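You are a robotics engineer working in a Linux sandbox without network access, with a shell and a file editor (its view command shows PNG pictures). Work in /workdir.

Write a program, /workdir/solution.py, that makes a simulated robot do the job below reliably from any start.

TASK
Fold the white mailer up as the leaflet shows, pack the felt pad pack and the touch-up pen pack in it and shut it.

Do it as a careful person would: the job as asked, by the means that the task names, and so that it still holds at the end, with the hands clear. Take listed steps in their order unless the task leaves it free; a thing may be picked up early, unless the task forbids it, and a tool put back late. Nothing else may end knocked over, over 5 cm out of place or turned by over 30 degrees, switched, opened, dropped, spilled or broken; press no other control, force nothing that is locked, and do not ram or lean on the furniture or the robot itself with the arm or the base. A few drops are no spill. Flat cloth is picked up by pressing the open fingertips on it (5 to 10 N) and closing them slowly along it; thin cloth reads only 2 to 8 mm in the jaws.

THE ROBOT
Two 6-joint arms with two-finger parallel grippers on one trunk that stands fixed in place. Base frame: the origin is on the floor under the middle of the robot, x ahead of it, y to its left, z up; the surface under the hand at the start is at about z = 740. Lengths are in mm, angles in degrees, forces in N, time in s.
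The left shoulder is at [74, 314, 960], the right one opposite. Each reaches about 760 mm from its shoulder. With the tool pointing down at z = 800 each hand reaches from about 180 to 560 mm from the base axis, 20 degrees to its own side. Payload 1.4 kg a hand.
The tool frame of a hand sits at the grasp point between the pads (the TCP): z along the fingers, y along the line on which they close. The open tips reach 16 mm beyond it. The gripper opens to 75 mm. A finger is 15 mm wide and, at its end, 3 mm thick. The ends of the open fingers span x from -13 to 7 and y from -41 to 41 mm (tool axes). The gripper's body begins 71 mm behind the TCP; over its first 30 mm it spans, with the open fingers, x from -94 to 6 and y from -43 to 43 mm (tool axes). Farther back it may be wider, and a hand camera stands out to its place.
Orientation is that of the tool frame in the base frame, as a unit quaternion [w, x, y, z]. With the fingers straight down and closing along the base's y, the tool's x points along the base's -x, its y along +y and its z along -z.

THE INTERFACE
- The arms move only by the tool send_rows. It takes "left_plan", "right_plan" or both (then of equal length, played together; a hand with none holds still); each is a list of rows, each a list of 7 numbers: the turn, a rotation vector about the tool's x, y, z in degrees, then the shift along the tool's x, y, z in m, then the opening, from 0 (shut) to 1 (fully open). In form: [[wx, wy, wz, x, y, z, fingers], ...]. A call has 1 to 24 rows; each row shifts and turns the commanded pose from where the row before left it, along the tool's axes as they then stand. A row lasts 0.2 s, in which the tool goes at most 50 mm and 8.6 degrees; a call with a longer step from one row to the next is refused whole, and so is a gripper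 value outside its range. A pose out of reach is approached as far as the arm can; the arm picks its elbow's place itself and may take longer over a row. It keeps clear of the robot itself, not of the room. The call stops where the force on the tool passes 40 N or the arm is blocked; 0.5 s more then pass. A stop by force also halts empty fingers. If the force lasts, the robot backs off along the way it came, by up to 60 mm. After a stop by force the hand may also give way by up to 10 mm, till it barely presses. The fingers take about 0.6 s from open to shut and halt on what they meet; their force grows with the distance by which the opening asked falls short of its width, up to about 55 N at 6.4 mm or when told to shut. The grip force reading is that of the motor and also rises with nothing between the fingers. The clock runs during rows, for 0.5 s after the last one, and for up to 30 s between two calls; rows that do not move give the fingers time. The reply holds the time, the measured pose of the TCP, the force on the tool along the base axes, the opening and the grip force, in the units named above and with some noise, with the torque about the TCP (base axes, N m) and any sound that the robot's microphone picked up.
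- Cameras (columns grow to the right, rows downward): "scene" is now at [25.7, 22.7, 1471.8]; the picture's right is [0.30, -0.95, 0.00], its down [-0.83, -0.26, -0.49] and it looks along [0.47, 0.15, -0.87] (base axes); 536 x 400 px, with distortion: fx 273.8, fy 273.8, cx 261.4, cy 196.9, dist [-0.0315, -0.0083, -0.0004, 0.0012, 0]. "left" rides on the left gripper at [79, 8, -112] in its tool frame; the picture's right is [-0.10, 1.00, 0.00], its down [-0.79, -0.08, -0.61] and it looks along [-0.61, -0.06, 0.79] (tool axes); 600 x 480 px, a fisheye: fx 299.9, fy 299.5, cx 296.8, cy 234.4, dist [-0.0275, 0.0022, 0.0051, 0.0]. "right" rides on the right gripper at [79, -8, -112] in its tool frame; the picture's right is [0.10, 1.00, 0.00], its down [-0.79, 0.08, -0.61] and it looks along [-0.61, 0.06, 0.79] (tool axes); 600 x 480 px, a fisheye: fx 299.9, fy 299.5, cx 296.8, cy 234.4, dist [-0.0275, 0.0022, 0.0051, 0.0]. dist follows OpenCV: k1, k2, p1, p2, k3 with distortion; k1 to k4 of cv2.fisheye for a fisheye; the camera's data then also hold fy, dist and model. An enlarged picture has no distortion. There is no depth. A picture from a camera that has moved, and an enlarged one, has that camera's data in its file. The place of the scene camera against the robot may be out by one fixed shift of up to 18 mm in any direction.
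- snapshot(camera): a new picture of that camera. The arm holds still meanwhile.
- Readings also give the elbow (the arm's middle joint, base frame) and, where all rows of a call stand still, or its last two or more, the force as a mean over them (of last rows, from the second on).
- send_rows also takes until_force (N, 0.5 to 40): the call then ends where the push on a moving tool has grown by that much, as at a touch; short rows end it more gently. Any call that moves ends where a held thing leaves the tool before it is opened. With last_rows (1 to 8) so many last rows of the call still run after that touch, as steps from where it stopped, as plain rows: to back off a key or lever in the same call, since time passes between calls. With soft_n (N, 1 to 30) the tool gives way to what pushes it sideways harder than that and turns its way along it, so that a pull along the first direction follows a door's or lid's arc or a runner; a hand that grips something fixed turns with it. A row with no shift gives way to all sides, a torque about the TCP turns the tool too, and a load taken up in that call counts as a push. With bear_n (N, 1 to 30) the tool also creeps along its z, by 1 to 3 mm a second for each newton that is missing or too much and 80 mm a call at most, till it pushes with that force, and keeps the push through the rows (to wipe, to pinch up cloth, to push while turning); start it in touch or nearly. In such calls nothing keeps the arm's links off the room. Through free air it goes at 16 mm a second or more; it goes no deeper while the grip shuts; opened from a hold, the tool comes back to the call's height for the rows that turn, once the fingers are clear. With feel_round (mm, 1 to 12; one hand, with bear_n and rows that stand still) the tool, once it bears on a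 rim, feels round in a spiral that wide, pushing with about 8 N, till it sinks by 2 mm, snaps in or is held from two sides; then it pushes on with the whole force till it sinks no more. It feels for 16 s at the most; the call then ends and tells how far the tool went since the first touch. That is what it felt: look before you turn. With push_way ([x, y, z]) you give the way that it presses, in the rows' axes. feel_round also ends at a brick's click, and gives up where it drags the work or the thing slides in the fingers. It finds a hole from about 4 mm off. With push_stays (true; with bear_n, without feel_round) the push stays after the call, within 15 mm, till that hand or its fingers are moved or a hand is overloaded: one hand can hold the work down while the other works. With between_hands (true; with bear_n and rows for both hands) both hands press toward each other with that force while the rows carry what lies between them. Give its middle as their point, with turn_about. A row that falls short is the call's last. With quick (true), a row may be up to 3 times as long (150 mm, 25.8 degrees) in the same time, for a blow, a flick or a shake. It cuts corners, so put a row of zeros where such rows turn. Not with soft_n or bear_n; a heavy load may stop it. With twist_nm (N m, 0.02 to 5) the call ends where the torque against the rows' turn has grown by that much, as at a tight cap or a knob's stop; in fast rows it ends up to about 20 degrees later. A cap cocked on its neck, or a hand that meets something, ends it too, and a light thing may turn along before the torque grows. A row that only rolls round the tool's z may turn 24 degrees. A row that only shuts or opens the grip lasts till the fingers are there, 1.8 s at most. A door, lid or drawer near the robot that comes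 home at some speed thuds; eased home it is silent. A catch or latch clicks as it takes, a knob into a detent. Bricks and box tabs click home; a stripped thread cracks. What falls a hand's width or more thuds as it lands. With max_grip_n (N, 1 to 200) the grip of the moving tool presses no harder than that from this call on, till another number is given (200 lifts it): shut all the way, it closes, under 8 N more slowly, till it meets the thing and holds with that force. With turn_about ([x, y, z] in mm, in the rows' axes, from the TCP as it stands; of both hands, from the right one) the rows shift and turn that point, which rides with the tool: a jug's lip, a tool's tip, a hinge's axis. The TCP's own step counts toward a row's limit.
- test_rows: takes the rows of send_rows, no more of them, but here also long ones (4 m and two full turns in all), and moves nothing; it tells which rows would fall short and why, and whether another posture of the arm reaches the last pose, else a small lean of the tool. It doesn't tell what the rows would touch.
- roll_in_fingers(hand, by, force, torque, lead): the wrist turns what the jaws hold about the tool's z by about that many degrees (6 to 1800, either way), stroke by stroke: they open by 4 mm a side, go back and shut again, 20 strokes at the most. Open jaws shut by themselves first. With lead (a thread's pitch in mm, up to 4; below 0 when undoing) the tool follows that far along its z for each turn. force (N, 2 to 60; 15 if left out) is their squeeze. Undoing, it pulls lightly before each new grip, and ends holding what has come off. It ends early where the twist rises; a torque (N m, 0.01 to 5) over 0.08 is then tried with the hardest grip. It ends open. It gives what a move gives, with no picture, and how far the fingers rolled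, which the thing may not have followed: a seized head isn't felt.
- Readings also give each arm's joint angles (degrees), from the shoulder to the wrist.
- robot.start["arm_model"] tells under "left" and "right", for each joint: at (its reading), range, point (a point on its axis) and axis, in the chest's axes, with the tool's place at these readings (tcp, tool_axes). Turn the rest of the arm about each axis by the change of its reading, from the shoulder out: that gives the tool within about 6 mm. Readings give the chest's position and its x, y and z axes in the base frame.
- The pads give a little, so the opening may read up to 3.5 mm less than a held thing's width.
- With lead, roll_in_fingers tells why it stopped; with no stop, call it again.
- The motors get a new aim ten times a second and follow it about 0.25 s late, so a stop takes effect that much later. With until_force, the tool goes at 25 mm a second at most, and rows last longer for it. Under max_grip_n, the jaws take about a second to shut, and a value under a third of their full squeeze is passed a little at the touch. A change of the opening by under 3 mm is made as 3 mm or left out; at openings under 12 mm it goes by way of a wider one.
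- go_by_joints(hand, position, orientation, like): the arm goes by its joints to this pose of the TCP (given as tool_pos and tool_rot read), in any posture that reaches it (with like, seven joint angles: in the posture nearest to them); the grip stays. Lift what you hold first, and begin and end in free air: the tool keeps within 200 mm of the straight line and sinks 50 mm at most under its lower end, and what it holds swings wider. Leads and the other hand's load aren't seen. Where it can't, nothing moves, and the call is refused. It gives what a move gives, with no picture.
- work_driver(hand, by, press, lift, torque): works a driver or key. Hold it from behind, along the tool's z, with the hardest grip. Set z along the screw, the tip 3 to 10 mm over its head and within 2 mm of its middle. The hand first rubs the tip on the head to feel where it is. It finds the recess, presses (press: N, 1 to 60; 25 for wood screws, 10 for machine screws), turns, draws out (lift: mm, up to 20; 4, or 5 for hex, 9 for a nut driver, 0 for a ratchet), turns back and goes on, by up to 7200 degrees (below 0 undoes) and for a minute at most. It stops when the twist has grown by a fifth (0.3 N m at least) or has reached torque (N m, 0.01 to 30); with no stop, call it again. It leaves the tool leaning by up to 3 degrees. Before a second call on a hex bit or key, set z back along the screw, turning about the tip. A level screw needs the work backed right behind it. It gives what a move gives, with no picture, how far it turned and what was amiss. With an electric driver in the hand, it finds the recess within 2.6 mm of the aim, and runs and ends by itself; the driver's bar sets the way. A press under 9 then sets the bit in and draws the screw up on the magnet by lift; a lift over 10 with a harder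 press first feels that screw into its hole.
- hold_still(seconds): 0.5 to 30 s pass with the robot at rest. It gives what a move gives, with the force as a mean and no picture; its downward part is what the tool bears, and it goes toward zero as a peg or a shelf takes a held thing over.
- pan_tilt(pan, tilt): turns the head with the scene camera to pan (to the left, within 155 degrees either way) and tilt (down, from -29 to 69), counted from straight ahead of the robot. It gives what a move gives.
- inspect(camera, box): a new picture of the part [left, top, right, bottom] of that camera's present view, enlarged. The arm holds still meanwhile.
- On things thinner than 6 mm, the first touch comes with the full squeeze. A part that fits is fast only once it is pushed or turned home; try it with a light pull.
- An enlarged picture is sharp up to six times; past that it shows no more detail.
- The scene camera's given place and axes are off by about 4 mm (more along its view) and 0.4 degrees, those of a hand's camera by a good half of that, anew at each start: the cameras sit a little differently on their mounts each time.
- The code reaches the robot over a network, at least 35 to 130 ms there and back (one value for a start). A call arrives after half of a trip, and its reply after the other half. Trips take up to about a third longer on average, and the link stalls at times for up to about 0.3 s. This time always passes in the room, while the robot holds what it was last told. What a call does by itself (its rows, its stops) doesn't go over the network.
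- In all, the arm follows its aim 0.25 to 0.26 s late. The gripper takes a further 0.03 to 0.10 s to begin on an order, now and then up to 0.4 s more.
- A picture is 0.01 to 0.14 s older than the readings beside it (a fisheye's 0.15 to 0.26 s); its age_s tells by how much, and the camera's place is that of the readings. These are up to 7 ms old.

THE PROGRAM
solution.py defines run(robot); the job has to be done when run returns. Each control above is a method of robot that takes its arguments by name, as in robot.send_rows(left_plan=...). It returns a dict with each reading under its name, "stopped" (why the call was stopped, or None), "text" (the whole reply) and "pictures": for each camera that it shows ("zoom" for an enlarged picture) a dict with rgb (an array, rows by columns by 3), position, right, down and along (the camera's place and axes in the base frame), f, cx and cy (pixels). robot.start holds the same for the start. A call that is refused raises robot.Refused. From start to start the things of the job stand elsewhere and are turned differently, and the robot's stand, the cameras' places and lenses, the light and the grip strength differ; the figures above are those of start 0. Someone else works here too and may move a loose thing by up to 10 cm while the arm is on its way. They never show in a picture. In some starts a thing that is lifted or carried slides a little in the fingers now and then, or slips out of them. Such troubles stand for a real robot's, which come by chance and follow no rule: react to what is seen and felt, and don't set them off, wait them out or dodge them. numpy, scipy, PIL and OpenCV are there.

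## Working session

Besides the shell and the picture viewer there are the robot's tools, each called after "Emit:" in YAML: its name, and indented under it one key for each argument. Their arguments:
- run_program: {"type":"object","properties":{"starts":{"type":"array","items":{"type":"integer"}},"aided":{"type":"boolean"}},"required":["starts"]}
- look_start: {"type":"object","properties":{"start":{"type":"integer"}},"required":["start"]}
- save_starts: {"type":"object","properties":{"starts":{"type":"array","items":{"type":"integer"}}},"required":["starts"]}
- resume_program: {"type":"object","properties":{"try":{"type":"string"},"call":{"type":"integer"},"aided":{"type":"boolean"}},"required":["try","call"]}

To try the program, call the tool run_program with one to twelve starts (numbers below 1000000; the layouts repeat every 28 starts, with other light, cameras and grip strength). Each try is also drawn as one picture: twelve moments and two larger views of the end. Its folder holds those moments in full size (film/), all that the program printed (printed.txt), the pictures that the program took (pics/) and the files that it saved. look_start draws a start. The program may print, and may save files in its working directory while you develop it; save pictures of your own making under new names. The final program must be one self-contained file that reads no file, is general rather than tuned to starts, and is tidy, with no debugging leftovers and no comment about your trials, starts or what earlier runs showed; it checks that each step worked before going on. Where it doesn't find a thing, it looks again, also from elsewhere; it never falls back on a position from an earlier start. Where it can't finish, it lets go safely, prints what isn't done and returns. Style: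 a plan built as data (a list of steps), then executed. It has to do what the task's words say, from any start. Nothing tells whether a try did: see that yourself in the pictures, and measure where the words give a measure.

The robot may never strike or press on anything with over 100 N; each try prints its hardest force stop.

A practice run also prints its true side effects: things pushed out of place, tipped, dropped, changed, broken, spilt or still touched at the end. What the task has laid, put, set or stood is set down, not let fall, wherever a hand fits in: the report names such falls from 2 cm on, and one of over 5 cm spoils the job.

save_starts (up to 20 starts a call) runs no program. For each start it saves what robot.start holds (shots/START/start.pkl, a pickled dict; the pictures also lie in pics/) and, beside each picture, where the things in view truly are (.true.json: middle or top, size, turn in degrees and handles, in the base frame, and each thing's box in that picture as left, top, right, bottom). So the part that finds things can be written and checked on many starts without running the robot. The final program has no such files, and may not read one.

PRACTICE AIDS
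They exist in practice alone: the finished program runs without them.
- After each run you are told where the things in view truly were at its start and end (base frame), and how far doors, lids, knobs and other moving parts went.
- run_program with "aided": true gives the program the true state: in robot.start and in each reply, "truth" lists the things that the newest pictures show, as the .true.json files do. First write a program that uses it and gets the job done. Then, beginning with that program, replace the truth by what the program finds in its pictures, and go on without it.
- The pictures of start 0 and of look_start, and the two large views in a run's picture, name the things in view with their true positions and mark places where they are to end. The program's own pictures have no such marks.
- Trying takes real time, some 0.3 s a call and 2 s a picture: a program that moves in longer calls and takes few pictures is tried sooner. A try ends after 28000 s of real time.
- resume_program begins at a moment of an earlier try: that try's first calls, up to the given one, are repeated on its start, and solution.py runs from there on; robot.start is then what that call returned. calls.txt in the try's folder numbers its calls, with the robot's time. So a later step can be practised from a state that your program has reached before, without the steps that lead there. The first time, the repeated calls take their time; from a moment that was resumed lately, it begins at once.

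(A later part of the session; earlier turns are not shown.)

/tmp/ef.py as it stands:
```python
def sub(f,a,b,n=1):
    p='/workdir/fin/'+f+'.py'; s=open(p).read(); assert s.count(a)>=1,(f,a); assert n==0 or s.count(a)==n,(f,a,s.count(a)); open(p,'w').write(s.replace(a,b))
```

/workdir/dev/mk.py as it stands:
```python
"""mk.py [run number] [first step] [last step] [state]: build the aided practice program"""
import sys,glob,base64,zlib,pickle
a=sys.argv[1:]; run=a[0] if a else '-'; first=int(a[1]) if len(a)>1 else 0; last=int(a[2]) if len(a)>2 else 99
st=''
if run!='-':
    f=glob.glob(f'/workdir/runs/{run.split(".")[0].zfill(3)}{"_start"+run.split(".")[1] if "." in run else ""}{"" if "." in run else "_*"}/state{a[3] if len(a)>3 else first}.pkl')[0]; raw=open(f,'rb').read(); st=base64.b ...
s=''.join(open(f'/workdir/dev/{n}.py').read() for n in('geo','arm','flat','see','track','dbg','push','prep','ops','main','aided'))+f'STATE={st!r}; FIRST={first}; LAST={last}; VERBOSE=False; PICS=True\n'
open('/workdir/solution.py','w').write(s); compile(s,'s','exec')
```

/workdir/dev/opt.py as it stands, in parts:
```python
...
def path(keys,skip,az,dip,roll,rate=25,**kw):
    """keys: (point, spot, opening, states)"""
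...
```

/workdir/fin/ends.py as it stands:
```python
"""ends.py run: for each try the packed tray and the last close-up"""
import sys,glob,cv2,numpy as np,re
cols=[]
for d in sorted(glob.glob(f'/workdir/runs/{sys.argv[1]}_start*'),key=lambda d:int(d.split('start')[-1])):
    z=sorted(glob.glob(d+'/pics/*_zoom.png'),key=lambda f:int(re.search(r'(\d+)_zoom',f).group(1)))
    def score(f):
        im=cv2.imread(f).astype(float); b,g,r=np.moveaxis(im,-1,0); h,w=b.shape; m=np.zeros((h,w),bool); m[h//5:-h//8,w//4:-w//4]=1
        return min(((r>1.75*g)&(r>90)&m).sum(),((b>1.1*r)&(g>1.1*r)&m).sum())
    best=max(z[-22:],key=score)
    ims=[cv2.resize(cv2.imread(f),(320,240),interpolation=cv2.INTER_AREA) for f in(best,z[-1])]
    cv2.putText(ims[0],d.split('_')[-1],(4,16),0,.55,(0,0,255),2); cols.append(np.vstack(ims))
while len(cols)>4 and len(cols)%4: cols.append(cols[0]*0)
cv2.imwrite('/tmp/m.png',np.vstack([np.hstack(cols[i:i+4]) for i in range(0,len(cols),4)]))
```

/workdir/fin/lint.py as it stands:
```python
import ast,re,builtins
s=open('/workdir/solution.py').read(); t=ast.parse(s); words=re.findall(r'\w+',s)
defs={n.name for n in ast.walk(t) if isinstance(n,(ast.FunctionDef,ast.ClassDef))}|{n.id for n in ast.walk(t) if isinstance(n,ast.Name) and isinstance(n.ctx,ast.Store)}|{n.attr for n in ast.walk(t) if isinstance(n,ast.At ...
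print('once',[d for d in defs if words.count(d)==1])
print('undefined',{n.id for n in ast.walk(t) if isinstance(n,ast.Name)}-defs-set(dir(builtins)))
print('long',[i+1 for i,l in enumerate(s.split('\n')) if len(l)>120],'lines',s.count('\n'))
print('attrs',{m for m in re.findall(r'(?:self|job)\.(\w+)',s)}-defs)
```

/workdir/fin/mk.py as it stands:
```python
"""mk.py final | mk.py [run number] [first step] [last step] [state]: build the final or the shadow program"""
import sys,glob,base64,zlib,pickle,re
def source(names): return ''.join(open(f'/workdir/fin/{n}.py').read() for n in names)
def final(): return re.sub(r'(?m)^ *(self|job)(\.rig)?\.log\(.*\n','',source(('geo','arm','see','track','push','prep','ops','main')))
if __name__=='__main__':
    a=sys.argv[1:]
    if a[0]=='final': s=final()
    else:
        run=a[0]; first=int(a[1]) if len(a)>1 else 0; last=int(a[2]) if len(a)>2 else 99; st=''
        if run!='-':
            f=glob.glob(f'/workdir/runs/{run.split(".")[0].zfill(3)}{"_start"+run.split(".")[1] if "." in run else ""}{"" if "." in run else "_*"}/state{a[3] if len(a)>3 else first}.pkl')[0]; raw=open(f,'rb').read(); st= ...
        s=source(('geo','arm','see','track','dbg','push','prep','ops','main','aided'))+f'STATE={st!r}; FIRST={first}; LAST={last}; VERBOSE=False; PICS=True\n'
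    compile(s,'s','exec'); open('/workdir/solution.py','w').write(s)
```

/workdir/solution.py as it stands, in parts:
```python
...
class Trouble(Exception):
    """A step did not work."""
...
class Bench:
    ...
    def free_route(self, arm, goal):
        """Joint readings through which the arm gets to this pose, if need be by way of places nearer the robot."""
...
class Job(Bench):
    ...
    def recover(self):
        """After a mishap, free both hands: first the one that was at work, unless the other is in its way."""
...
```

```bash
cd /workdir; python - <<'E'
import glob,re,cv2,numpy as np
rows=[]
for d,cam,sel in(('121_start57','left',slice(-4,None)),('121_start58','right',slice(5,9))):
    f=sorted(glob.glob(f'runs/{d}/pics/*_{cam}.png'),key=lambda f:int(re.search(r'(\d+)_'+cam,f).group(1))); f=[x for x in f if not x.endswith('000_'+cam+'.png')][sel]; print(f)
    rows.append(np.hstack([cv2.resize(cv2.imread(x),(300,240),interpolation=cv2.INTER_AREA) for x in f]))
cv2.imwrite('/tmp/m.png',np.vstack(rows))
E
cat fin/track.py
```

```text
['runs/121_start57/pics/522_left.png', 'runs/121_start57/pics/524_left.png', 'runs/121_start57/pics/535_left.png', 'runs/121_start57/pics/537_left.png']
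['runs/121_start58/pics/043_right.png', 'runs/121_start58/pics/045_right.png', 'runs/121_start58/pics/055_right.png', 'runs/121_start58/pics/058_right.png']


# ---------------------------------------------------------------- following the folds
def flat_labels():
    """Which panel lies at each millimetre of the flat blank."""
    labels = np.full((460, 460), -1, 'i4')
    for k, panel in enumerate(PANELS.values()):
        cv2.fillPoly(labels, [((panel[3] + [150, 230])[:, ::-1] * 16).astype('i4')], k, shift=4)
    return labels


def panel_faces(point, axis, outline):
    """A panel's outer face, which ends where the bend begins, its middle and its inner face."""
    outer = outline + 3 * np.cross(Z, axis)[:2] * (np.abs((outline - point[:2]) @ axis[1::-1]) < .1)[:, None]
    loops = (outer, -CARD / 2), (outline, 0), (outline, CARD / 2)
    return np.array([[(x, y, z, 1) for x, y in loop] for loop, z in loops])


LABELS = flat_labels()
FACES = [panel_faces(*panel[1:]) for panel in PANELS.values()]
CUTS = np.stack([EDGE_POINT + a * np.cross(Z, EDGE_NORMAL) + b * Z
                 for a, b in ((-2, -1), (2, -1), (2, 1), (-2, 1))], 1)
CUT_SHADE = 90
MOUTH = np.array([(-50, -85, 58, 1), (50, -85, 58, 1), (50, 85, 58, 1), (-50, 85, 58, 1)])
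# The change of a fold that moves the card by about a millimetre.
PER_MM = {'floor': .5, 'back': .4, 'lid': .5, 'outer': .6}


def uncovered(view, rig):
    """The pixels in which neither an arm nor a pack stands."""
    def disc(image, P, radius):
        size = radius * view.pic['f'] / max(at(inv(view.camera), P)[2], 100)
        cv2.circle(image, view.pixels(P).clip(-9999, 9999).astype(int), int(size), 1, -1)
    covered, near = np.zeros((2, *view.r.shape), 'u1')
    hand = [*itertools.product((-80, -40, 0), (-50, 0, 50), (-55, -100)),
            *itertools.product([-10], (-35, 0, 35), [-10]), WRIST, (85, 0, -115)]
    for arm in rig.arms.values():
        T, _, points = arm.true_chain(arm.q)
        wrist = at(T, WRIST)
        motor = unit(points[4] - wrist)
        for a, b, radius in ((points[2], points[3], 56), (points[3], wrist, 45),
                             (wrist + 50 * motor, wrist + 85 * motor, 40), (*at(T, [[0, 0, -122], [85, 0, -120]]), 13)):
            for P in np.linspace(a, b, 12):
                disc(covered, P, radius)
        for P in at(T, hand):
            disc(near, P, 48)
    packs = (view.tint('pen pack')[0] > .6) | (view.tint('felt pad pack')[1] > .6) & (view.r < .5)
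    packs = grown(opened(packs.astype('u1'), 7), 5)
    dark = grown(opened((view.r < .62).astype('u1'), 9), 9)
    return 1 - (covered | packs | near & dark)


class Likeness:
    """Compares an enlarged picture with drawings of the mailer: its white faces, less the brown cut edges."""

    def __init__(self, view, scenery, known, lit):
        self.view, self.scenery, self.known = view, (scenery * 255).astype('u1'), known
        self.card, pic = (view.faces(lit) * 255).astype('u1'), view.pic
        self.lens = np.array([[pic['f'], 0, pic['cx']], [0, pic['f'], pic['cy']], [0, 0, 1]]) @ inv(view.camera)[:3]

    def drawing(self, box, folds):
        """The panels, the shade in the tray as the lid comes down, and the cut edges that no panel hides."""
        def pixels(P):
            return (P[..., :2] / P[..., 2:] * 16).astype('i4')

        def paint(k):
            for face in pixels(FACES[k][int(eyes[k, 2] > 0):][:2] @ lenses[k].T):
                cv2.fillPoly(image, [face], 255, shift=4)
        poses = np.array(list(panel_poses(box, folds).values()))
        image, lenses, back = self.scenery.copy(), self.lens @ poses, np.linalg.inv(poses)
        eyes = (back @ self.view.camera[:, 3])[:, :3]
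        for k in range(len(poses)):
            paint(k)
        if folds['lid'] > 15:
            cv2.fillPoly(image, [pixels(MOUTH @ lenses[0].T)], np.interp(folds['lid'], [15, 55], [255, 40]), shift=4)
            for name in ('lid', 'tuck'):
                paint(list(PANELS).index(name))
        facing = ((eyes[EDGE_PANEL] - EDGE_POINT) * EDGE_NORMAL).sum(1) > 90
        panel = EDGE_PANEL[facing]
        points = poses[panel] @ np.c_[EDGE_POINT + EDGE_NORMAL, np.ones(len(facing))][facing, :, None]
        points = (points[..., 0] @ back.transpose(0, 2, 1))[..., :3]
        heights = eyes[:, None, 2:]
        share = (points[..., 2:] - np.sign(heights) * CARD / 2) / (points[..., 2:] - heights + 1e-9)
        crossing = np.clip(points + share * (eyes[:, None] - points) + [150.5, 230.5, 0], 0, 459).astype(int)
        covered = (LABELS[crossing[..., 0], crossing[..., 1]] == np.arange(len(poses))[:, None]) & (share[..., 0] > 0)
        cuts = CUTS[facing] @ lenses[panel, :, :3].transpose(0, 2, 1) + lenses[panel, None, :, 3]
        for cut in pixels(cuts[~covered.any(0)]):
            cv2.fillConvexPoly(image, cut, CUT_SHADE, shift=4)
        return image

    def difference(self, a, b, level):
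        """Where two images differ, at a scale halved so many times; edges count for more than even shading."""
        image = cv2.subtract(a, b, mask=self.known, dtype=cv2.CV_32F)
        for _ in range(level):
            image = cv2.pyrDown(image)
        return (image - .85 * cv2.GaussianBlur(image, (0, 0), 2)).ravel() * (2 ** level / 255)

    def misfit(self, box, folds, level):
        """About how many pixels the drawing gets wrong."""
        return np.square(self.difference(self.card, self.drawing(box, folds), level)).sum()

    def best(self, options, level):
        """Of options (pose, folds, how far-fetched), the pose and folds that are most like the picture."""
        return min(options, key=lambda option: self.misfit(*option[:2], level) + option[2])[:2]

    def refine(self, box, folds, free, levels):
        """Damped Gauss-Newton steps on blurred pictures; what the picture does not show stays as it is."""
        def state(x):
            x = x * scale
            return slid(box, x[:3]), {**folds, **{name: folds[name] + a for name, a in zip(free, x[3:])}}

        def drawn(x):
            return self.drawing(*state(x))
        scale = np.array([1, 1, .3] + [PER_MM.get(name.split()[-1], 1.2) for name in free])
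        x, each = np.zeros(len(scale)), np.eye(len(scale))
        for level in levels:
            step = 2 ** level
            J = np.array([self.difference(drawn(x + d), drawn(x - d), level) for d in each * step / 2]) / step
            x += np.linalg.solve(J @ J.T + .2 * each, J @ self.difference(self.card, drawn(x), level) - .1 * x)
        return state(x)

    def likely(self, box, folds, loose, count):
        """The few settings of the loose creases that are most like the picture, and well apart."""
        grid = np.array([*itertools.product(*loose.values())])
        options = [{**folds, **dict(zip(loose, angles))} for angles in grid]
        misfits = np.array([self.misfit(box, option, 2) for option in options])
        for _ in range(count if loose else 0):
            k = misfits.argmin()
            misfits[np.abs(grid[:, :2] - grid[k, :2]).max(1) < 16] = np.inf
            yield options[k]

    def agreement(self, box, folds):
        """How much of the drawing's contrast is found in the picture, from 0 to 1."""
        drawn, seen = (self.difference(image, self.scenery, 1) for image in (self.drawing(box, folds), self.card))
        return drawn @ seen / np.sqrt((drawn @ drawn) * (seen @ seen) + 1)

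    def fit(self, box, folds, slack, loose, reach):
        """The pose and folds that the picture shows. slack: creases that may have given a little;
        loose: the angles at which others may stand; reach: how far to search."""
        def settle(box, folds):
            for name in slack:
                if name not in loose:
                    options = [(box, {**folds, name: folds[name] + a}, .5 * abs(a)) for a in range(-24, 25, 3)]
                    box, folds = self.best(options, 2)
            return *self.refine(box, folds, free, (2, 2, 1)), 0

        def settled(box, folds, count):
            return [settle(box, option) for option in (folds, *self.likely(box, folds, loose, count))]
        free = list(dict.fromkeys([*slack, *loose]))
        found = self.best(settled(box, folds, 3), 1)
        folds = {**folds, **{name: found[1][name] for name in loose}}
        shifts, turns = range(-36 * reach, 36 * reach + 1, 12), range(-15 * reach, 15 * reach + 1, 5)
        moved = self.best([(slid(box, move), folds, .5 * np.linalg.norm(move) / reach)
                           for move in itertools.product(shifts, shifts, turns)], 3)[0]
        moved = self.refine(moved, folds, (), (3, 3, 2))[0]
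        found = self.best([(*found, 0), *settled(moved, folds, 2)], 1)
        return self.refine(*found, free, (1, 1))


class Eyes:
    """The head camera, held still over the table."""

    def __init__(self, rig, pan, tilt):
        self.rig, self.levelling, self.gaze = rig, np.eye(4), (pan, tilt)
        rig.call('pan_tilt', pan=pan, tilt=tilt)
        self.whole, self.scenery = self.wide(), 0

    def view(self, pic, wood=None):
        return View(pic, self.levelling @ camera_pose(pic), wood)

    def wide(self):
        return self.view(self.rig.call('snapshot', camera='scene')['pictures']['scene'])

    def glance(self, aside):
        """A picture with the head turned aside, after which it turns back."""
        pan, tilt = self.gaze
        self.rig.call('pan_tilt', pan=pan + aside, tilt=tilt)
        view = self.wide()
        self.rig.call('pan_tilt', pan=pan, tilt=tilt)
        return view

    def zoom(self, points, margin=9):
        """An enlarged picture that holds these points."""
        uv, size = self.whole.pixels(points), np.array(self.whole.r.shape[::-1])
        half = size * min(.5, max(1 / 12, *((np.ptp(uv, axis=0) / 2 + margin) / size)))
        middle = np.clip((uv.min(0) + uv.max(0)) / 2, half, size - half)
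        box = [int(v) for v in (*(middle - half), *(middle + half))]
        return self.view(self.rig.call('inspect', camera='scene', box=box)['pictures']['zoom'], self.whole.wood)

    def blank(self, level=False):
        """Pose of the flat blank, or None. It lies level, so it can also show how the camera is tilted."""
        self.whole = self.wide()
        rough = spot_blank(self.whole)
        if rough is None:
            return None
        view = self.zoom(at(rough, EDGE_POINT))
        moved, spread = (nudge, [9, 9, 12, .5, .5, 3]) if level else (slid, [9, 9, 3.])
        _, T, count, share = fit_flat(view.pic, lambda x: (view.camera, moved(rough, x)), np.array(spread),
                                      (12, 8, 4, 3, 3))
        if count < 120 or share < .7:
            return None
        flat = on_table(*T[:2, 3], heading(T))
        self.levelling = flat @ inv(T) @ self.levelling
        covered = np.zeros(self.whole.r.shape, 'u1')
        for outline in FACES:
            cv2.fillPoly(covered, [self.whole.pixels(at(T, outline[1, :, :3])).round().astype('i4')], 1)
        # What else looks white, such as a glare on the table, is kept in mind so as not to take it for card.
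        self.scenery = np.where(uncovered(self.whole, self.rig) > grown(covered, 7), self.whole.faces(), self.scenery)
        return flat

    def mailer(self, box, folds, slack, loose):
        """The pose and folds of the mailer, which were these. It is sought farther off if they fit badly."""
        states = [folds] + [{**folds, name: a} for name, span in loose.items()
                            for a in np.linspace(span[0], span[-1], 4)]
        points = np.concatenate([at(T, outline[1, :, :3]) for state in states
                                 for T, outline in zip(panel_poses(box, state).values(), FACES)])
        best = (-1, None)
        for reach in (1, 3):
            view = self.zoom(points, 13 * reach)
            ground = on_level(view.pic, view.camera, np.indices(view.r.shape)[::-1].reshape(2, -1).T, TABLE)
            behind = sample(self.scenery, self.whole.pixels(ground)).reshape(view.r.shape)
            likeness = Likeness(view, behind, uncovered(view, self.rig), lit='lid' in loose)
            found = likeness.fit(box, folds, slack, loose, reach)
            best = max(best, (likeness.agreement(*found), found), key=lambda option: option[0])
            self.rig.log(best[0])
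            if best[0] > .75:
                break
        if best[0] < .5:
            raise Trouble('the mailer is not to be seen')
        return best[1]
```

View /tmp/m.png

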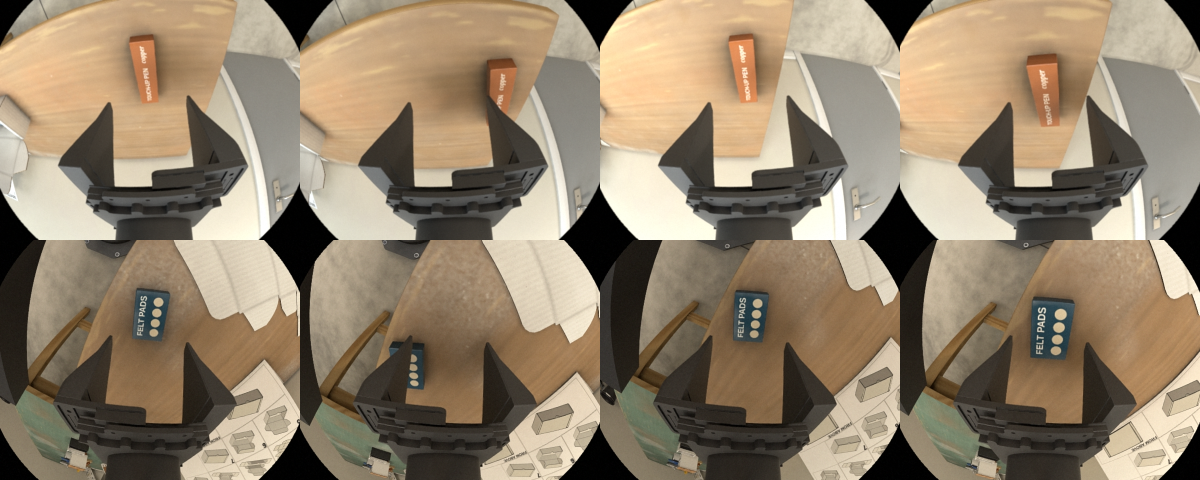

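```bash
cd /workdir; python - <<'E'
import sys; sys.path.insert(0,'/tmp')
from ef import sub
sub('prep',"raise Trouble(f'the fingers missed the {name}')","raise Trouble(f'the {name} was moved, or the fingers missed it')")
E
python fin/mk.py final; python fin/lint.py; cp solution.py old/final_d.py
```

```text
once []
undefined set()
long [] lines 2022
attrs set()
```

Emit:
run_program:
  starts: [62,63,64,65,66,67]

```text
start 62: the program ran to its end; ended at 1211 s after 473 calls; force stops 0; side effects: none; picture: runs/123_start62/film.png
truly, at the start (base frame, mm): white mailer middle [450.0, -19.0, 741.0], turned -83.0 degrees; felt pad pack middle [523.0, -312.0, 748.0], turned -80.0 degrees; white mailer inside top [454.0, -18.0, 743.0], turned -83.0 degrees; touch-up pen pack middle [541.0, 303.0, 748.0], turned -81.0 degrees; white mailer left inner wall middle [429.0, 166.0, 741.0], turned to -0.0 degrees (shut 90.0, open 0.0); white mailer right inner wall middle [472.0, -204.0, 741.0], turned to -0.0 degrees (shut 90.0, open 0.0); white mailer left wall top middle [432.0, 135.0, 741.0], turned to -0.0 degrees (shut 90.0, open 0.0); white mailer right front ear middle [385.0, -139.0, 741.0], turned to -0.0 degrees (shut 90.0, open 0.0); white mailer right wall top middle [468.0, -172.0, 741.0], turned to -0.0 degrees (shut 90.0, open 0.0); white mailer left front ear middle [359.0, 84.0, 741.0], turned to -0.0 degrees (shut 90.0, open 0.0)
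truly, at the end (base frame, mm): white mailer middle [397.0, 29.0, 741.0], turned -95.0 degrees; touch-up pen pack middle [383.0, 32.0, 751.0], turned -96.0 degrees; white mailer left front ear middle [376.0, 121.0, 769.0], turned to 89.4 degrees (shut 90.0, open 0.0); white mailer left wall top middle [405.0, 119.0, 800.0], turned to 81.3 degrees (shut 90.0, open 0.0); white mailer left outer wall middle [405.0, 122.0, 771.0], turned to 89.6 degrees (shut 90.0, open 0.0); white mailer left inner wall middle [405.0, 115.0, 772.0], turned to 97.9 degrees (shut 90.0, open 0.0); white mailer left lid wing middle [405.0, 109.0, 776.0], turned to 93.9 degrees (shut 90.0, open 0.0); white mailer right wall top middle [389.0, -61.0, 800.0], turned to 81.2 degrees (shut 90.0, open 0.0); white mailer right outer wall middle [388.0, -64.0, 771.0], turned to 89.6 degrees (shut 90.0, open 0.0); white mailer right inner wall middle [389.0, -57.0, 772.0], turned to 98.0 degrees (shut 90.0, open 0.0); white mailer right lid wing middle [391.0, -53.0, 776.0], turned to 90.8 degrees (shut 90.0, open 0.0); white mailer right back ear middle [417.0, -64.0, 769.0], turned to 89.5 degrees (shut 90.0, open 0.0)
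truly, parts that move: white mailer left inner wall turns from 90 (shut) to 0 (open) degrees: -0 at the start, -0 to 110.3 on the way, 97.9 at the end; white mailer right inner wall turns from 90 (shut) to 0 (open) degrees: -0 at the start, -0 to 110.6 on the way, 98 at the end; white mailer left wall top turns from 90 (shut) to 0 (open) degrees: -0 at the start, -0 to 99.2 on the way, 81.3 at the end; white mailer right front ear turns from 90 (shut) to 0 (open) degrees: -0 at the start, -30.3 to 168.6 on the way, 89.4 at the end; white mailer right wall top turns from 90 (shut) to 0 (open) degrees: -0 at the start, -0.4 to 98.4 on the way, 81.2 at the end; white mailer left front ear turns from 90 (shut) to 0 (open) degrees: -0 at the start, -30.3 to 172 on the way, 89.4 at the end; white mailer right outer wall turns from 90 (shut) to 0 (open) degrees: -0 at the start, -0.5 to 90.5 on the way, 89.6 at the end; white mailer left outer wall turns from 90 (shut) to 0 (open) degrees: -0 at the start, -0 to 90.4 on the way, 89.6 at the end
The mailer is folded, packed and shut.

start 63: the program ran to its end; ended at 1254 s after 564 calls; force stops 0; side effects: none; picture: runs/123_start63/film.png
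truly, at the start (base frame, mm): white mailer middle [498.0, 96.0, 741.0], turned 123.0 degrees; felt pad pack middle [422.0, -271.0, 748.0], turned -177.0 degrees; white mailer inside top [494.0, 94.0, 743.0], turned 123.0 degrees; touch-up pen pack middle [623.0, 359.0, 748.0], turned -136.0 degrees; white mailer tuck flap middle [300.0, -31.0, 741.0], turned to -0.0 degrees (shut 90.0, open 0.0); white mailer lid middle [363.0, 10.0, 741.0], turned to -0.0 degrees (shut 90.0, open 0.0); white mailer left lid wing middle [419.0, -77.0, 741.0], turned to 0.0 degrees (shut 90.0, open 0.0); white mailer right lid wing middle [307.0, 96.0, 741.0], turned to 0.0 degrees (shut 90.0, open 0.0); white mailer back wall middle [430.0, 52.0, 741.0], turned to -0.0 degrees (shut 90.0, open 0.0); white mailer left back ear middle [492.0, -41.0, 741.0], turned to 0.0 degrees (shut 90.0, open 0.0); white mailer right back ear middle [370.0, 148.0, 741.0], turned to 0.0 degrees (shut 90.0, open 0.0); white mailer left outer wall middle [564.0, -7.0, 741.0], turned to -0.0 degrees (shut 90.0, open 0.0); white mailer right outer wall middle [431.0, 199.0, 741.0], turned to -0.0 degrees (shut 90.0, open 0.0); white mailer left wall top middle [581.0, -35.0, 741.0], turned to -0.0 degrees (shut 90.0, open 0.0); white mailer right wall top middle [414.0, 226.0, 741.0], turned to -0.0 degrees (shut 90.0, open 0.0); white mailer left inner wall middle [598.0, -61.0, 741.0], turned to -0.0 degrees (shut 90.0, open 0.0)
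truly, at the end (base frame, mm): white mailer middle [450.0, 8.0, 741.0], turned -89.0 degrees; touch-up pen pack middle [435.0, 5.0, 751.0], turned 89.0 degrees; white mailer left wall top middle [449.0, 98.0, 800.0], turned to 74.9 degrees (shut 90.0, open 0.0); white mailer left front ear middle [419.0, 98.0, 769.0], turned to 89.5 degrees (shut 90.0, open 0.0); white mailer left outer wall middle [449.0, 101.0, 771.0], turned to 89.7 degrees (shut 90.0, open 0.0); white mailer right wall top middle [451.0, -82.0, 800.0], turned to 80.7 degrees (shut 90.0, open 0.0); white mailer right front ear middle [422.0, -83.0, 769.0], turned to 89.4 degrees (shut 90.0, open 0.0); white mailer left inner wall middle [449.0, 94.0, 773.0], turned to 104.1 degrees (shut 90.0, open 0.0); white mailer left lid wing middle [450.0, 87.0, 776.0], turned to 96.9 degrees (shut 90.0, open 0.0); white mailer right outer wall middle [451.0, -86.0, 771.0], turned to 89.6 degrees (shut 90.0, open 0.0); white mailer right inner wall middle [451.0, -78.0, 772.0], turned to 98.5 degrees (shut 90.0, open 0.0); white mailer right lid wing middle [452.0, -74.0, 776.0], turned to 90.9 degrees (shut 90.0, open 0.0); white mailer right back ear middle [479.0, -82.0, 769.0], turned to 89.5 degrees (shut 90.0, open 0.0)
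truly, parts that move: white mailer tuck flap turns from 90 (shut) to 0 (open) degrees: -0 at the start, -0 to 150.7 on the way, 88.2 at the end; white mailer lid turns from 90 (shut) to 0 (open) degrees: -0 at the start, -2.6 to 91.5 on the way, 91.4 at the end; white mailer left lid wing turns from 90 (shut) to 0 (open) degrees: 0 at the start, -14.5 to 165.8 on the way, 96.9 at the end; white mailer right lid wing turns from 90 (shut) to 0 (open) degrees: 0 at the start, 0 to 155.2 on the way, 90.9 at the end; white mailer back wall turns from 90 (shut) to 0 (open) degrees: -0 at the start, -0 to 148.3 on the way, 91.2 at the end; white mailer left back ear turns from 90 (shut) to 0 (open) degrees: 0 at the start, -28.4 to 169.4 on the way, 89.5 at the end; white mailer right back ear turns from 90 (shut) to 0 (open) degrees: 0 at the start, -28.4 to 172 on the way, 89.5 at the end; white mailer left outer wall turns from 90 (shut) to 0 (open) degrees: -0 at the start, -0 to 90.6 on the way, 89.7 at the end
The mailer is folded, packed and shut.

start 64: the program ran to its end; ended at 1168 s after 496 calls; force stops 0; side effects: none; picture: runs/123_start64/film.png
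truly, at the start (base frame, mm): white mailer middle [368.0, -78.0, 741.0], turned -70.0 degrees; felt pad pack middle [332.0, -386.0, 748.0], turned -94.0 degrees; white mailer inside top [371.0, -77.0, 743.0], turned -70.0 degrees; touch-up pen pack middle [351.0, 264.0, 748.0], turned 157.0 degrees; white mailer right front ear middle [333.0, -211.0, 741.0], turned to -0.0 degrees (shut 90.0, open 0.0); white mailer left front ear middle [254.0, 0.0, 741.0], turned to -0.0 degrees (shut 90.0, open 0.0); white mailer left outer wall middle [325.0, 37.0, 741.0], turned to -0.0 degrees (shut 90.0, open 0.0); white mailer left wall top middle [314.0, 67.0, 741.0], turned to -0.0 degrees (shut 90.0, open 0.0); white mailer left inner wall middle [303.0, 96.0, 741.0], turned to -0.0 degrees (shut 90.0, open 0.0); white mailer right outer wall middle [410.0, -193.0, 741.0], turned to -0.0 degrees (shut 90.0, open 0.0); white mailer right wall top middle [422.0, -223.0, 741.0], turned to -0.0 degrees (shut 90.0, open 0.0); white mailer right inner wall middle [432.0, -253.0, 741.0], turned to -0.0 degrees (shut 90.0, open 0.0); white mailer front wall middle [292.0, -106.0, 741.0], turned to 0.0 degrees (shut 90.0, open 0.0); white mailer left back ear middle [403.0, 55.0, 741.0], turned to 0.0 degrees (shut 90.0, open 0.0); white mailer right back ear middle [481.0, -156.0, 741.0], turned to 0.0 degrees (shut 90.0, open 0.0); white mailer back wall middle [443.0, -50.0, 741.0], turned to -0.0 degrees (shut 90.0, open 0.0)
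truly, at the end (base frame, mm): white mailer middle [478.0, 5.0, 741.0], turned -86.0 degrees; touch-up pen pack middle [464.0, 6.0, 751.0], turned 92.0 degrees; mailer leaflet middle [652.0, -399.0, 873.0], turned -86.0 degrees; white mailer left front ear middle [442.0, 93.0, 769.0], turned to 89.5 degrees (shut 90.0, open 0.0); white mailer left wall top middle [472.0, 95.0, 800.0], turned to 80.5 degrees (shut 90.0, open 0.0); white mailer left outer wall middle [472.0, 99.0, 771.0], turned to 89.6 degrees (shut 90.0, open 0.0); white mailer left inner wall middle [472.0, 91.0, 772.0], turned to 98.7 degrees (shut 90.0, open 0.0); white mailer left lid wing middle [474.0, 86.0, 776.0], turned to 93.4 degrees (shut 90.0, open 0.0); white mailer right wall top middle [485.0, -85.0, 800.0], turned to 89.8 degrees (shut 90.0, open 0.0); white mailer right outer wall middle [485.0, -88.0, 771.0], turned to 89.5 degrees (shut 90.0, open 0.0)
truly, parts that move: white mailer right front ear turns from 90 (shut) to 0 (open) degrees: -0 at the start, -27.5 to 172 on the way, 89.4 at the end; white mailer left front ear turns from 90 (shut) to 0 (open) degrees: -0 at the start, -27.5 to 170.7 on the way, 89.5 at the end; white mailer left outer wall turns from 90 (shut) to 0 (open) degrees: -0 at the start, -0 to 90.5 on the way, 89.6 at the end; white mailer left wall top turns from 90 (shut) to 0 (open) degrees: -0 at the start, -0 to 98.4 on the way, 80.5 at the end; white mailer left inner wall turns from 90 (shut) to 0 (open) degrees: -0 at the start, -0 to 110.1 on the way, 98.7 at the end; white mailer right outer wall turns from 90 (shut) to 0 (open) degrees: -0 at the start, -0.7 to 90.6 on the way, 89.5 at the end; white mailer right wall top turns from 90 (shut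) to 0 (open) degrees: -0 at the start, -0.4 to 98.3 on the way, 89.8 at the end; white mailer right inner wall turns from 90 (shut) to 0 (open) degrees: -0 at the start, -0 to 110.5 on the way, 89.5 at the end
pack the felt pad pack: the felt pad pack was moved, or the fingers missed it
The mailer is folded, packed and shut.

start 65: the program ran to its end; ended at 1280 s after 563 calls; force stops 0; side effects: none; picture: runs/123_start65/film.png
truly, at the start (base frame, mm): white mailer middle [406.0, 30.0, 741.0], turned 34.0 degrees; felt pad pack middle [514.0, -190.0, 748.0], turned -66.0 degrees; white mailer inside top [404.0, 33.0, 743.0], turned 34.0 degrees; touch-up pen pack middle [343.0, 349.0, 748.0], turned 40.0 degrees; white mailer lid middle [317.0, 162.0, 741.0], turned to -0.0 degrees (shut 90.0, open 0.0); white mailer tuck flap middle [275.0, 225.0, 741.0], turned to -0.0 degrees (shut 90.0, open 0.0); white mailer right lid wing middle [402.0, 220.0, 741.0], turned to 0.0 degrees (shut 90.0, open 0.0); white mailer back wall middle [361.0, 97.0, 741.0], turned to -0.0 degrees (shut 90.0, open 0.0); white mailer right back ear middle [455.0, 159.0, 741.0], turned to 0.0 degrees (shut 90.0, open 0.0); white mailer left lid wing middle [231.0, 105.0, 741.0], turned to 0.0 degrees (shut 90.0, open 0.0); white mailer left back ear middle [268.0, 33.0, 741.0], turned to 0.0 degrees (shut 90.0, open 0.0); white mailer right outer wall middle [507.0, 99.0, 741.0], turned to -0.0 degrees (shut 90.0, open 0.0); white mailer right wall top middle [534.0, 117.0, 741.0], turned to -0.0 degrees (shut 90.0, open 0.0); white mailer right inner wall middle [560.0, 134.0, 741.0], turned to -0.0 degrees (shut 90.0, open 0.0); white mailer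 left outer wall middle [304.0, -38.0, 741.0], turned to -0.0 degrees (shut 90.0, open 0.0); white mailer front wall middle [451.0, -36.0, 741.0], turned to 0.0 degrees (shut 90.0, open 0.0)
truly, at the end (base frame, mm): white mailer middle [465.0, 27.0, 741.0], turned -92.0 degrees; touch-up pen pack middle [449.0, 27.0, 751.0], turned -93.0 degrees; white mailer left front ear middle [439.0, 118.0, 769.0], turned to 89.4 degrees (shut 90.0, open 0.0); white mailer left wall top middle [468.0, 117.0, 800.0], turned to 80.7 degrees (shut 90.0, open 0.0); white mailer left outer wall middle [468.0, 120.0, 771.0], turned to 89.6 degrees (shut 90.0, open 0.0); white mailer left inner wall middle [468.0, 113.0, 772.0], turned to 98.5 degrees (shut 90.0, open 0.0); white mailer left lid wing middle [469.0, 105.0, 776.0], turned to 99.8 degrees (shut 90.0, open 0.0); white mailer right front ear middle [432.0, -62.0, 769.0], turned to 89.4 degrees (shut 90.0, open 0.0); white mailer right wall top middle [461.0, -64.0, 800.0], turned to 81.4 degrees (shut 90.0, open 0.0); white mailer front wall middle [413.0, 28.0, 770.0], turned to 89.3 degrees (shut 90.0, open 0.0)
truly, parts that move: white mailer lid turns from 90 (shut) to 0 (open) degrees: -0 at the start, -3.2 to 91.5 on the way, 91.5 at the end; white mailer tuck flap turns from 90 (shut) to 0 (open) degrees: -0 at the start, -0 to 144.1 on the way, 88.1 at the end; white mailer right lid wing turns from 90 (shut) to 0 (open) degrees: 0 at the start, 0 to 158.6 on the way, 92.8 at the end; white mailer back wall turns from 90 (shut) to 0 (open) degrees: -0 at the start, -0 to 147.1 on the way, 91.2 at the end; white mailer right back ear turns from 90 (shut) to 0 (open) degrees: 0 at the start, -26.1 to 172 on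 the way, 89.5 at the end; white mailer left lid wing turns from 90 (shut) to 0 (open) degrees: 0 at the start, -15.9 to 170.2 on the way, 99.8 at the end; white mailer left back ear turns from 90 (shut) to 0 (open) degrees: 0 at the start, -26.1 to 172 on the way, 89.5 at the end; white mailer right outer wall turns from 90 (shut) to 0 (open) degrees: -0 at the start, -0.9 to 90.6 on the way, 89.6 at the end
The mailer is folded, packed and shut.

start 66: the program ran to its end; ended at 1449 s after 650 calls; force stops 0; side effects: none; picture: runs/123_start66/film.png
truly, at the start (base frame, mm): white mailer middle [428.0, 120.0, 741.0], turned 158.0 degrees; felt pad pack middle [365.0, -318.0, 748.0], turned -48.0 degrees; white mailer inside top [426.0, 116.0, 743.0], turned 158.0 degrees; touch-up pen pack middle [378.0, 398.0, 748.0], turned 151.0 degrees; white mailer right front ear middle [354.0, 236.0, 741.0], turned to -0.0 degrees (shut 90.0, open 0.0); white mailer right outer wall middle [315.0, 167.0, 741.0], turned to -0.0 degrees (shut 90.0, open 0.0); white mailer right lid wing middle [272.0, 12.0, 741.0], turned to 0.0 degrees (shut 90.0, open 0.0); white mailer right wall top middle [285.0, 179.0, 741.0], turned to -0.0 degrees (shut 90.0, open 0.0); white mailer right inner wall middle [256.0, 191.0, 741.0], turned to -0.0 degrees (shut 90.0, open 0.0); white mailer tuck flap middle [339.0, -97.0, 741.0], turned to -0.0 degrees (shut 90.0, open 0.0); white mailer lid middle [367.0, -27.0, 741.0], turned to -0.0 degrees (shut 90.0, open 0.0); white mailer front wall middle [459.0, 194.0, 741.0], turned to 0.0 degrees (shut 90.0, open 0.0); white mailer right back ear middle [294.0, 90.0, 741.0], turned to 0.0 degrees (shut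 90.0, open 0.0); white mailer back wall middle [397.0, 45.0, 741.0], turned to -0.0 degrees (shut 90.0, open 0.0); white mailer left lid wing middle [462.0, -67.0, 741.0], turned to 0.0 degrees (shut 90.0, open 0.0); white mailer left back ear middle [502.0, 4.0, 741.0], turned to 0.0 degrees (shut 90.0, open 0.0)
truly, at the end (base frame, mm): white mailer middle [547.0, 30.0, 741.0], turned -107.0 degrees; felt pad pack middle [563.0, -3.0, 751.0], turned 73.0 degrees; touch-up pen pack middle [530.0, 30.0, 751.0], turned 72.0 degrees; mailer leaflet middle [649.0, -320.0, 873.0], turned -90.0 degrees; white mailer tuck flap middle [493.0, 47.0, 855.0], turned to 38.2 degrees (shut 90.0, open 0.0)
truly, parts that move: white mailer right front ear turns from 90 (shut) to 0 (open) degrees: -0 at the start, -24.7 to 172 on the way, 89.5 at the end; white mailer right outer wall turns from 90 (shut) to 0 (open) degrees: -0 at the start, -0.2 to 90.6 on the way, 89.6 at the end; white mailer right lid wing turns from 90 (shut) to 0 (open) degrees: 0 at the start, 0 to 158.3 on the way, 92.9 at the end; white mailer right wall top turns from 90 (shut) to 0 (open) degrees: -0 at the start, -0.4 to 98.2 on the way, 81.4 at the end; white mailer right inner wall turns from 90 (shut) to 0 (open) degrees: -0 at the start, -0 to 110.8 on the way, 97.8 at the end; white mailer tuck flap turns from 90 (shut) to 0 (open) degrees: -0 at the start, -0 to 145.4 on the way, 38.2 at the end; white mailer lid turns from 90 (shut) to 0 (open) degrees: -0 at the start, -3.2 to 88.5 on the way, 61.5 at the end; white mailer front wall turns from 90 (shut) to 0 (open) degrees: 0 at the start, 0 to 145.2 on the way, 90.6 at the end
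Not done: shut the lid

start 67: the program ran to its end; ended at 1492 s after 532 calls; force stops 0; side effects: none; picture: runs/123_start67/film.png
truly, at the start (base frame, mm): white mailer middle [454.0, 28.0, 741.0], turned -64.0 degrees; felt pad pack middle [450.0, -252.0, 748.0], turned -102.0 degrees; white mailer inside top [457.0, 29.0, 743.0], turned -64.0 degrees; touch-up pen pack middle [579.0, 401.0, 748.0], turned 61.0 degrees; white mailer right front ear middle [431.0, -108.0, 741.0], turned to -0.0 degrees (shut 90.0, open 0.0); white mailer left inner wall middle [373.0, 196.0, 741.0], turned to -0.0 degrees (shut 90.0, open 0.0); white mailer right inner wall middle [534.0, -141.0, 741.0], turned to -0.0 degrees (shut 90.0, open 0.0); mailer leaflet middle [699.0, -320.0, 873.0], turned -90.0 degrees; white mailer left wall top middle [387.0, 167.0, 741.0], turned to -0.0 degrees (shut 90.0, open 0.0)
truly, at the end (base frame, mm): white mailer middle [442.0, 20.0, 741.0], turned -88.0 degrees; touch-up pen pack middle [426.0, 18.0, 751.0], turned -90.0 degrees; white mailer left wall top middle [439.0, 110.0, 800.0], turned to 81.8 degrees (shut 90.0, open 0.0); white mailer left front ear middle [409.0, 109.0, 769.0], turned to 89.4 degrees (shut 90.0, open 0.0); white mailer left outer wall middle [439.0, 113.0, 771.0], turned to 89.6 degrees (shut 90.0, open 0.0); white mailer left inner wall middle [439.0, 106.0, 772.0], turned to 97.5 degrees (shut 90.0, open 0.0); white mailer left lid wing middle [440.0, 100.0, 776.0], turned to 96.1 degrees (shut 90.0, open 0.0); white mailer right wall top middle [444.0, -70.0, 800.0], turned to 81.7 degrees (shut 90.0, open 0.0); white mailer right outer wall middle [445.0, -74.0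, 771.0], turned to 89.6 degrees (shut 90.0, open 0.0); white mailer right inner wall middle [444.0, -66.0, 772.0], turned to 97.5 degrees (shut 90.0, open 0.0); white mailer right lid wing middle [445.0, -59.0, 776.0], turned to 99.2 degrees (shut 90.0, open 0.0)
truly, parts that move: white mailer right front ear turns from 90 (shut) to 0 (open) degrees: -0 at the start, -22.6 to 171.1 on the way, 89.4 at the end; white mailer left inner wall turns from 90 (shut) to 0 (open) degrees: -0 at the start, -0 to 104.6 on the way, 97.5 at the end; white mailer right inner wall turns from 90 (shut) to 0 (open) degrees: -0 at the start, -0.1 to 110.4 on the way, 97.5 at the end; white mailer left wall top turns from 90 (shut) to 0 (open) degrees: -0 at the start, -0 to 99.1 on the way, 81.8 at the end; white mailer left outer wall turns from 90 (shut) to 0 (open) degrees: -0 at the start, -0 to 90.4 on the way, 89.6 at the end; white mailer left back ear turns from 90 (shut) to 0 (open) degrees: 0 at the start, -27.8 to 169.9 on the way, 89.5 at the end; white mailer left front ear turns from 90 (shut) to 0 (open) degrees: -0 at the start, -22.6 to 172 on the way, 89.4 at the end; white mailer left lid wing turns from 90 (shut) to 0 (open) degrees: 0 at the start, -16.1 to 164 on the way, 96.1 at the end
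The mailer is folded, packed and shut.
```

```bash
cd /workdir; python fin/ends.py 123
```

```text
(no output)
```

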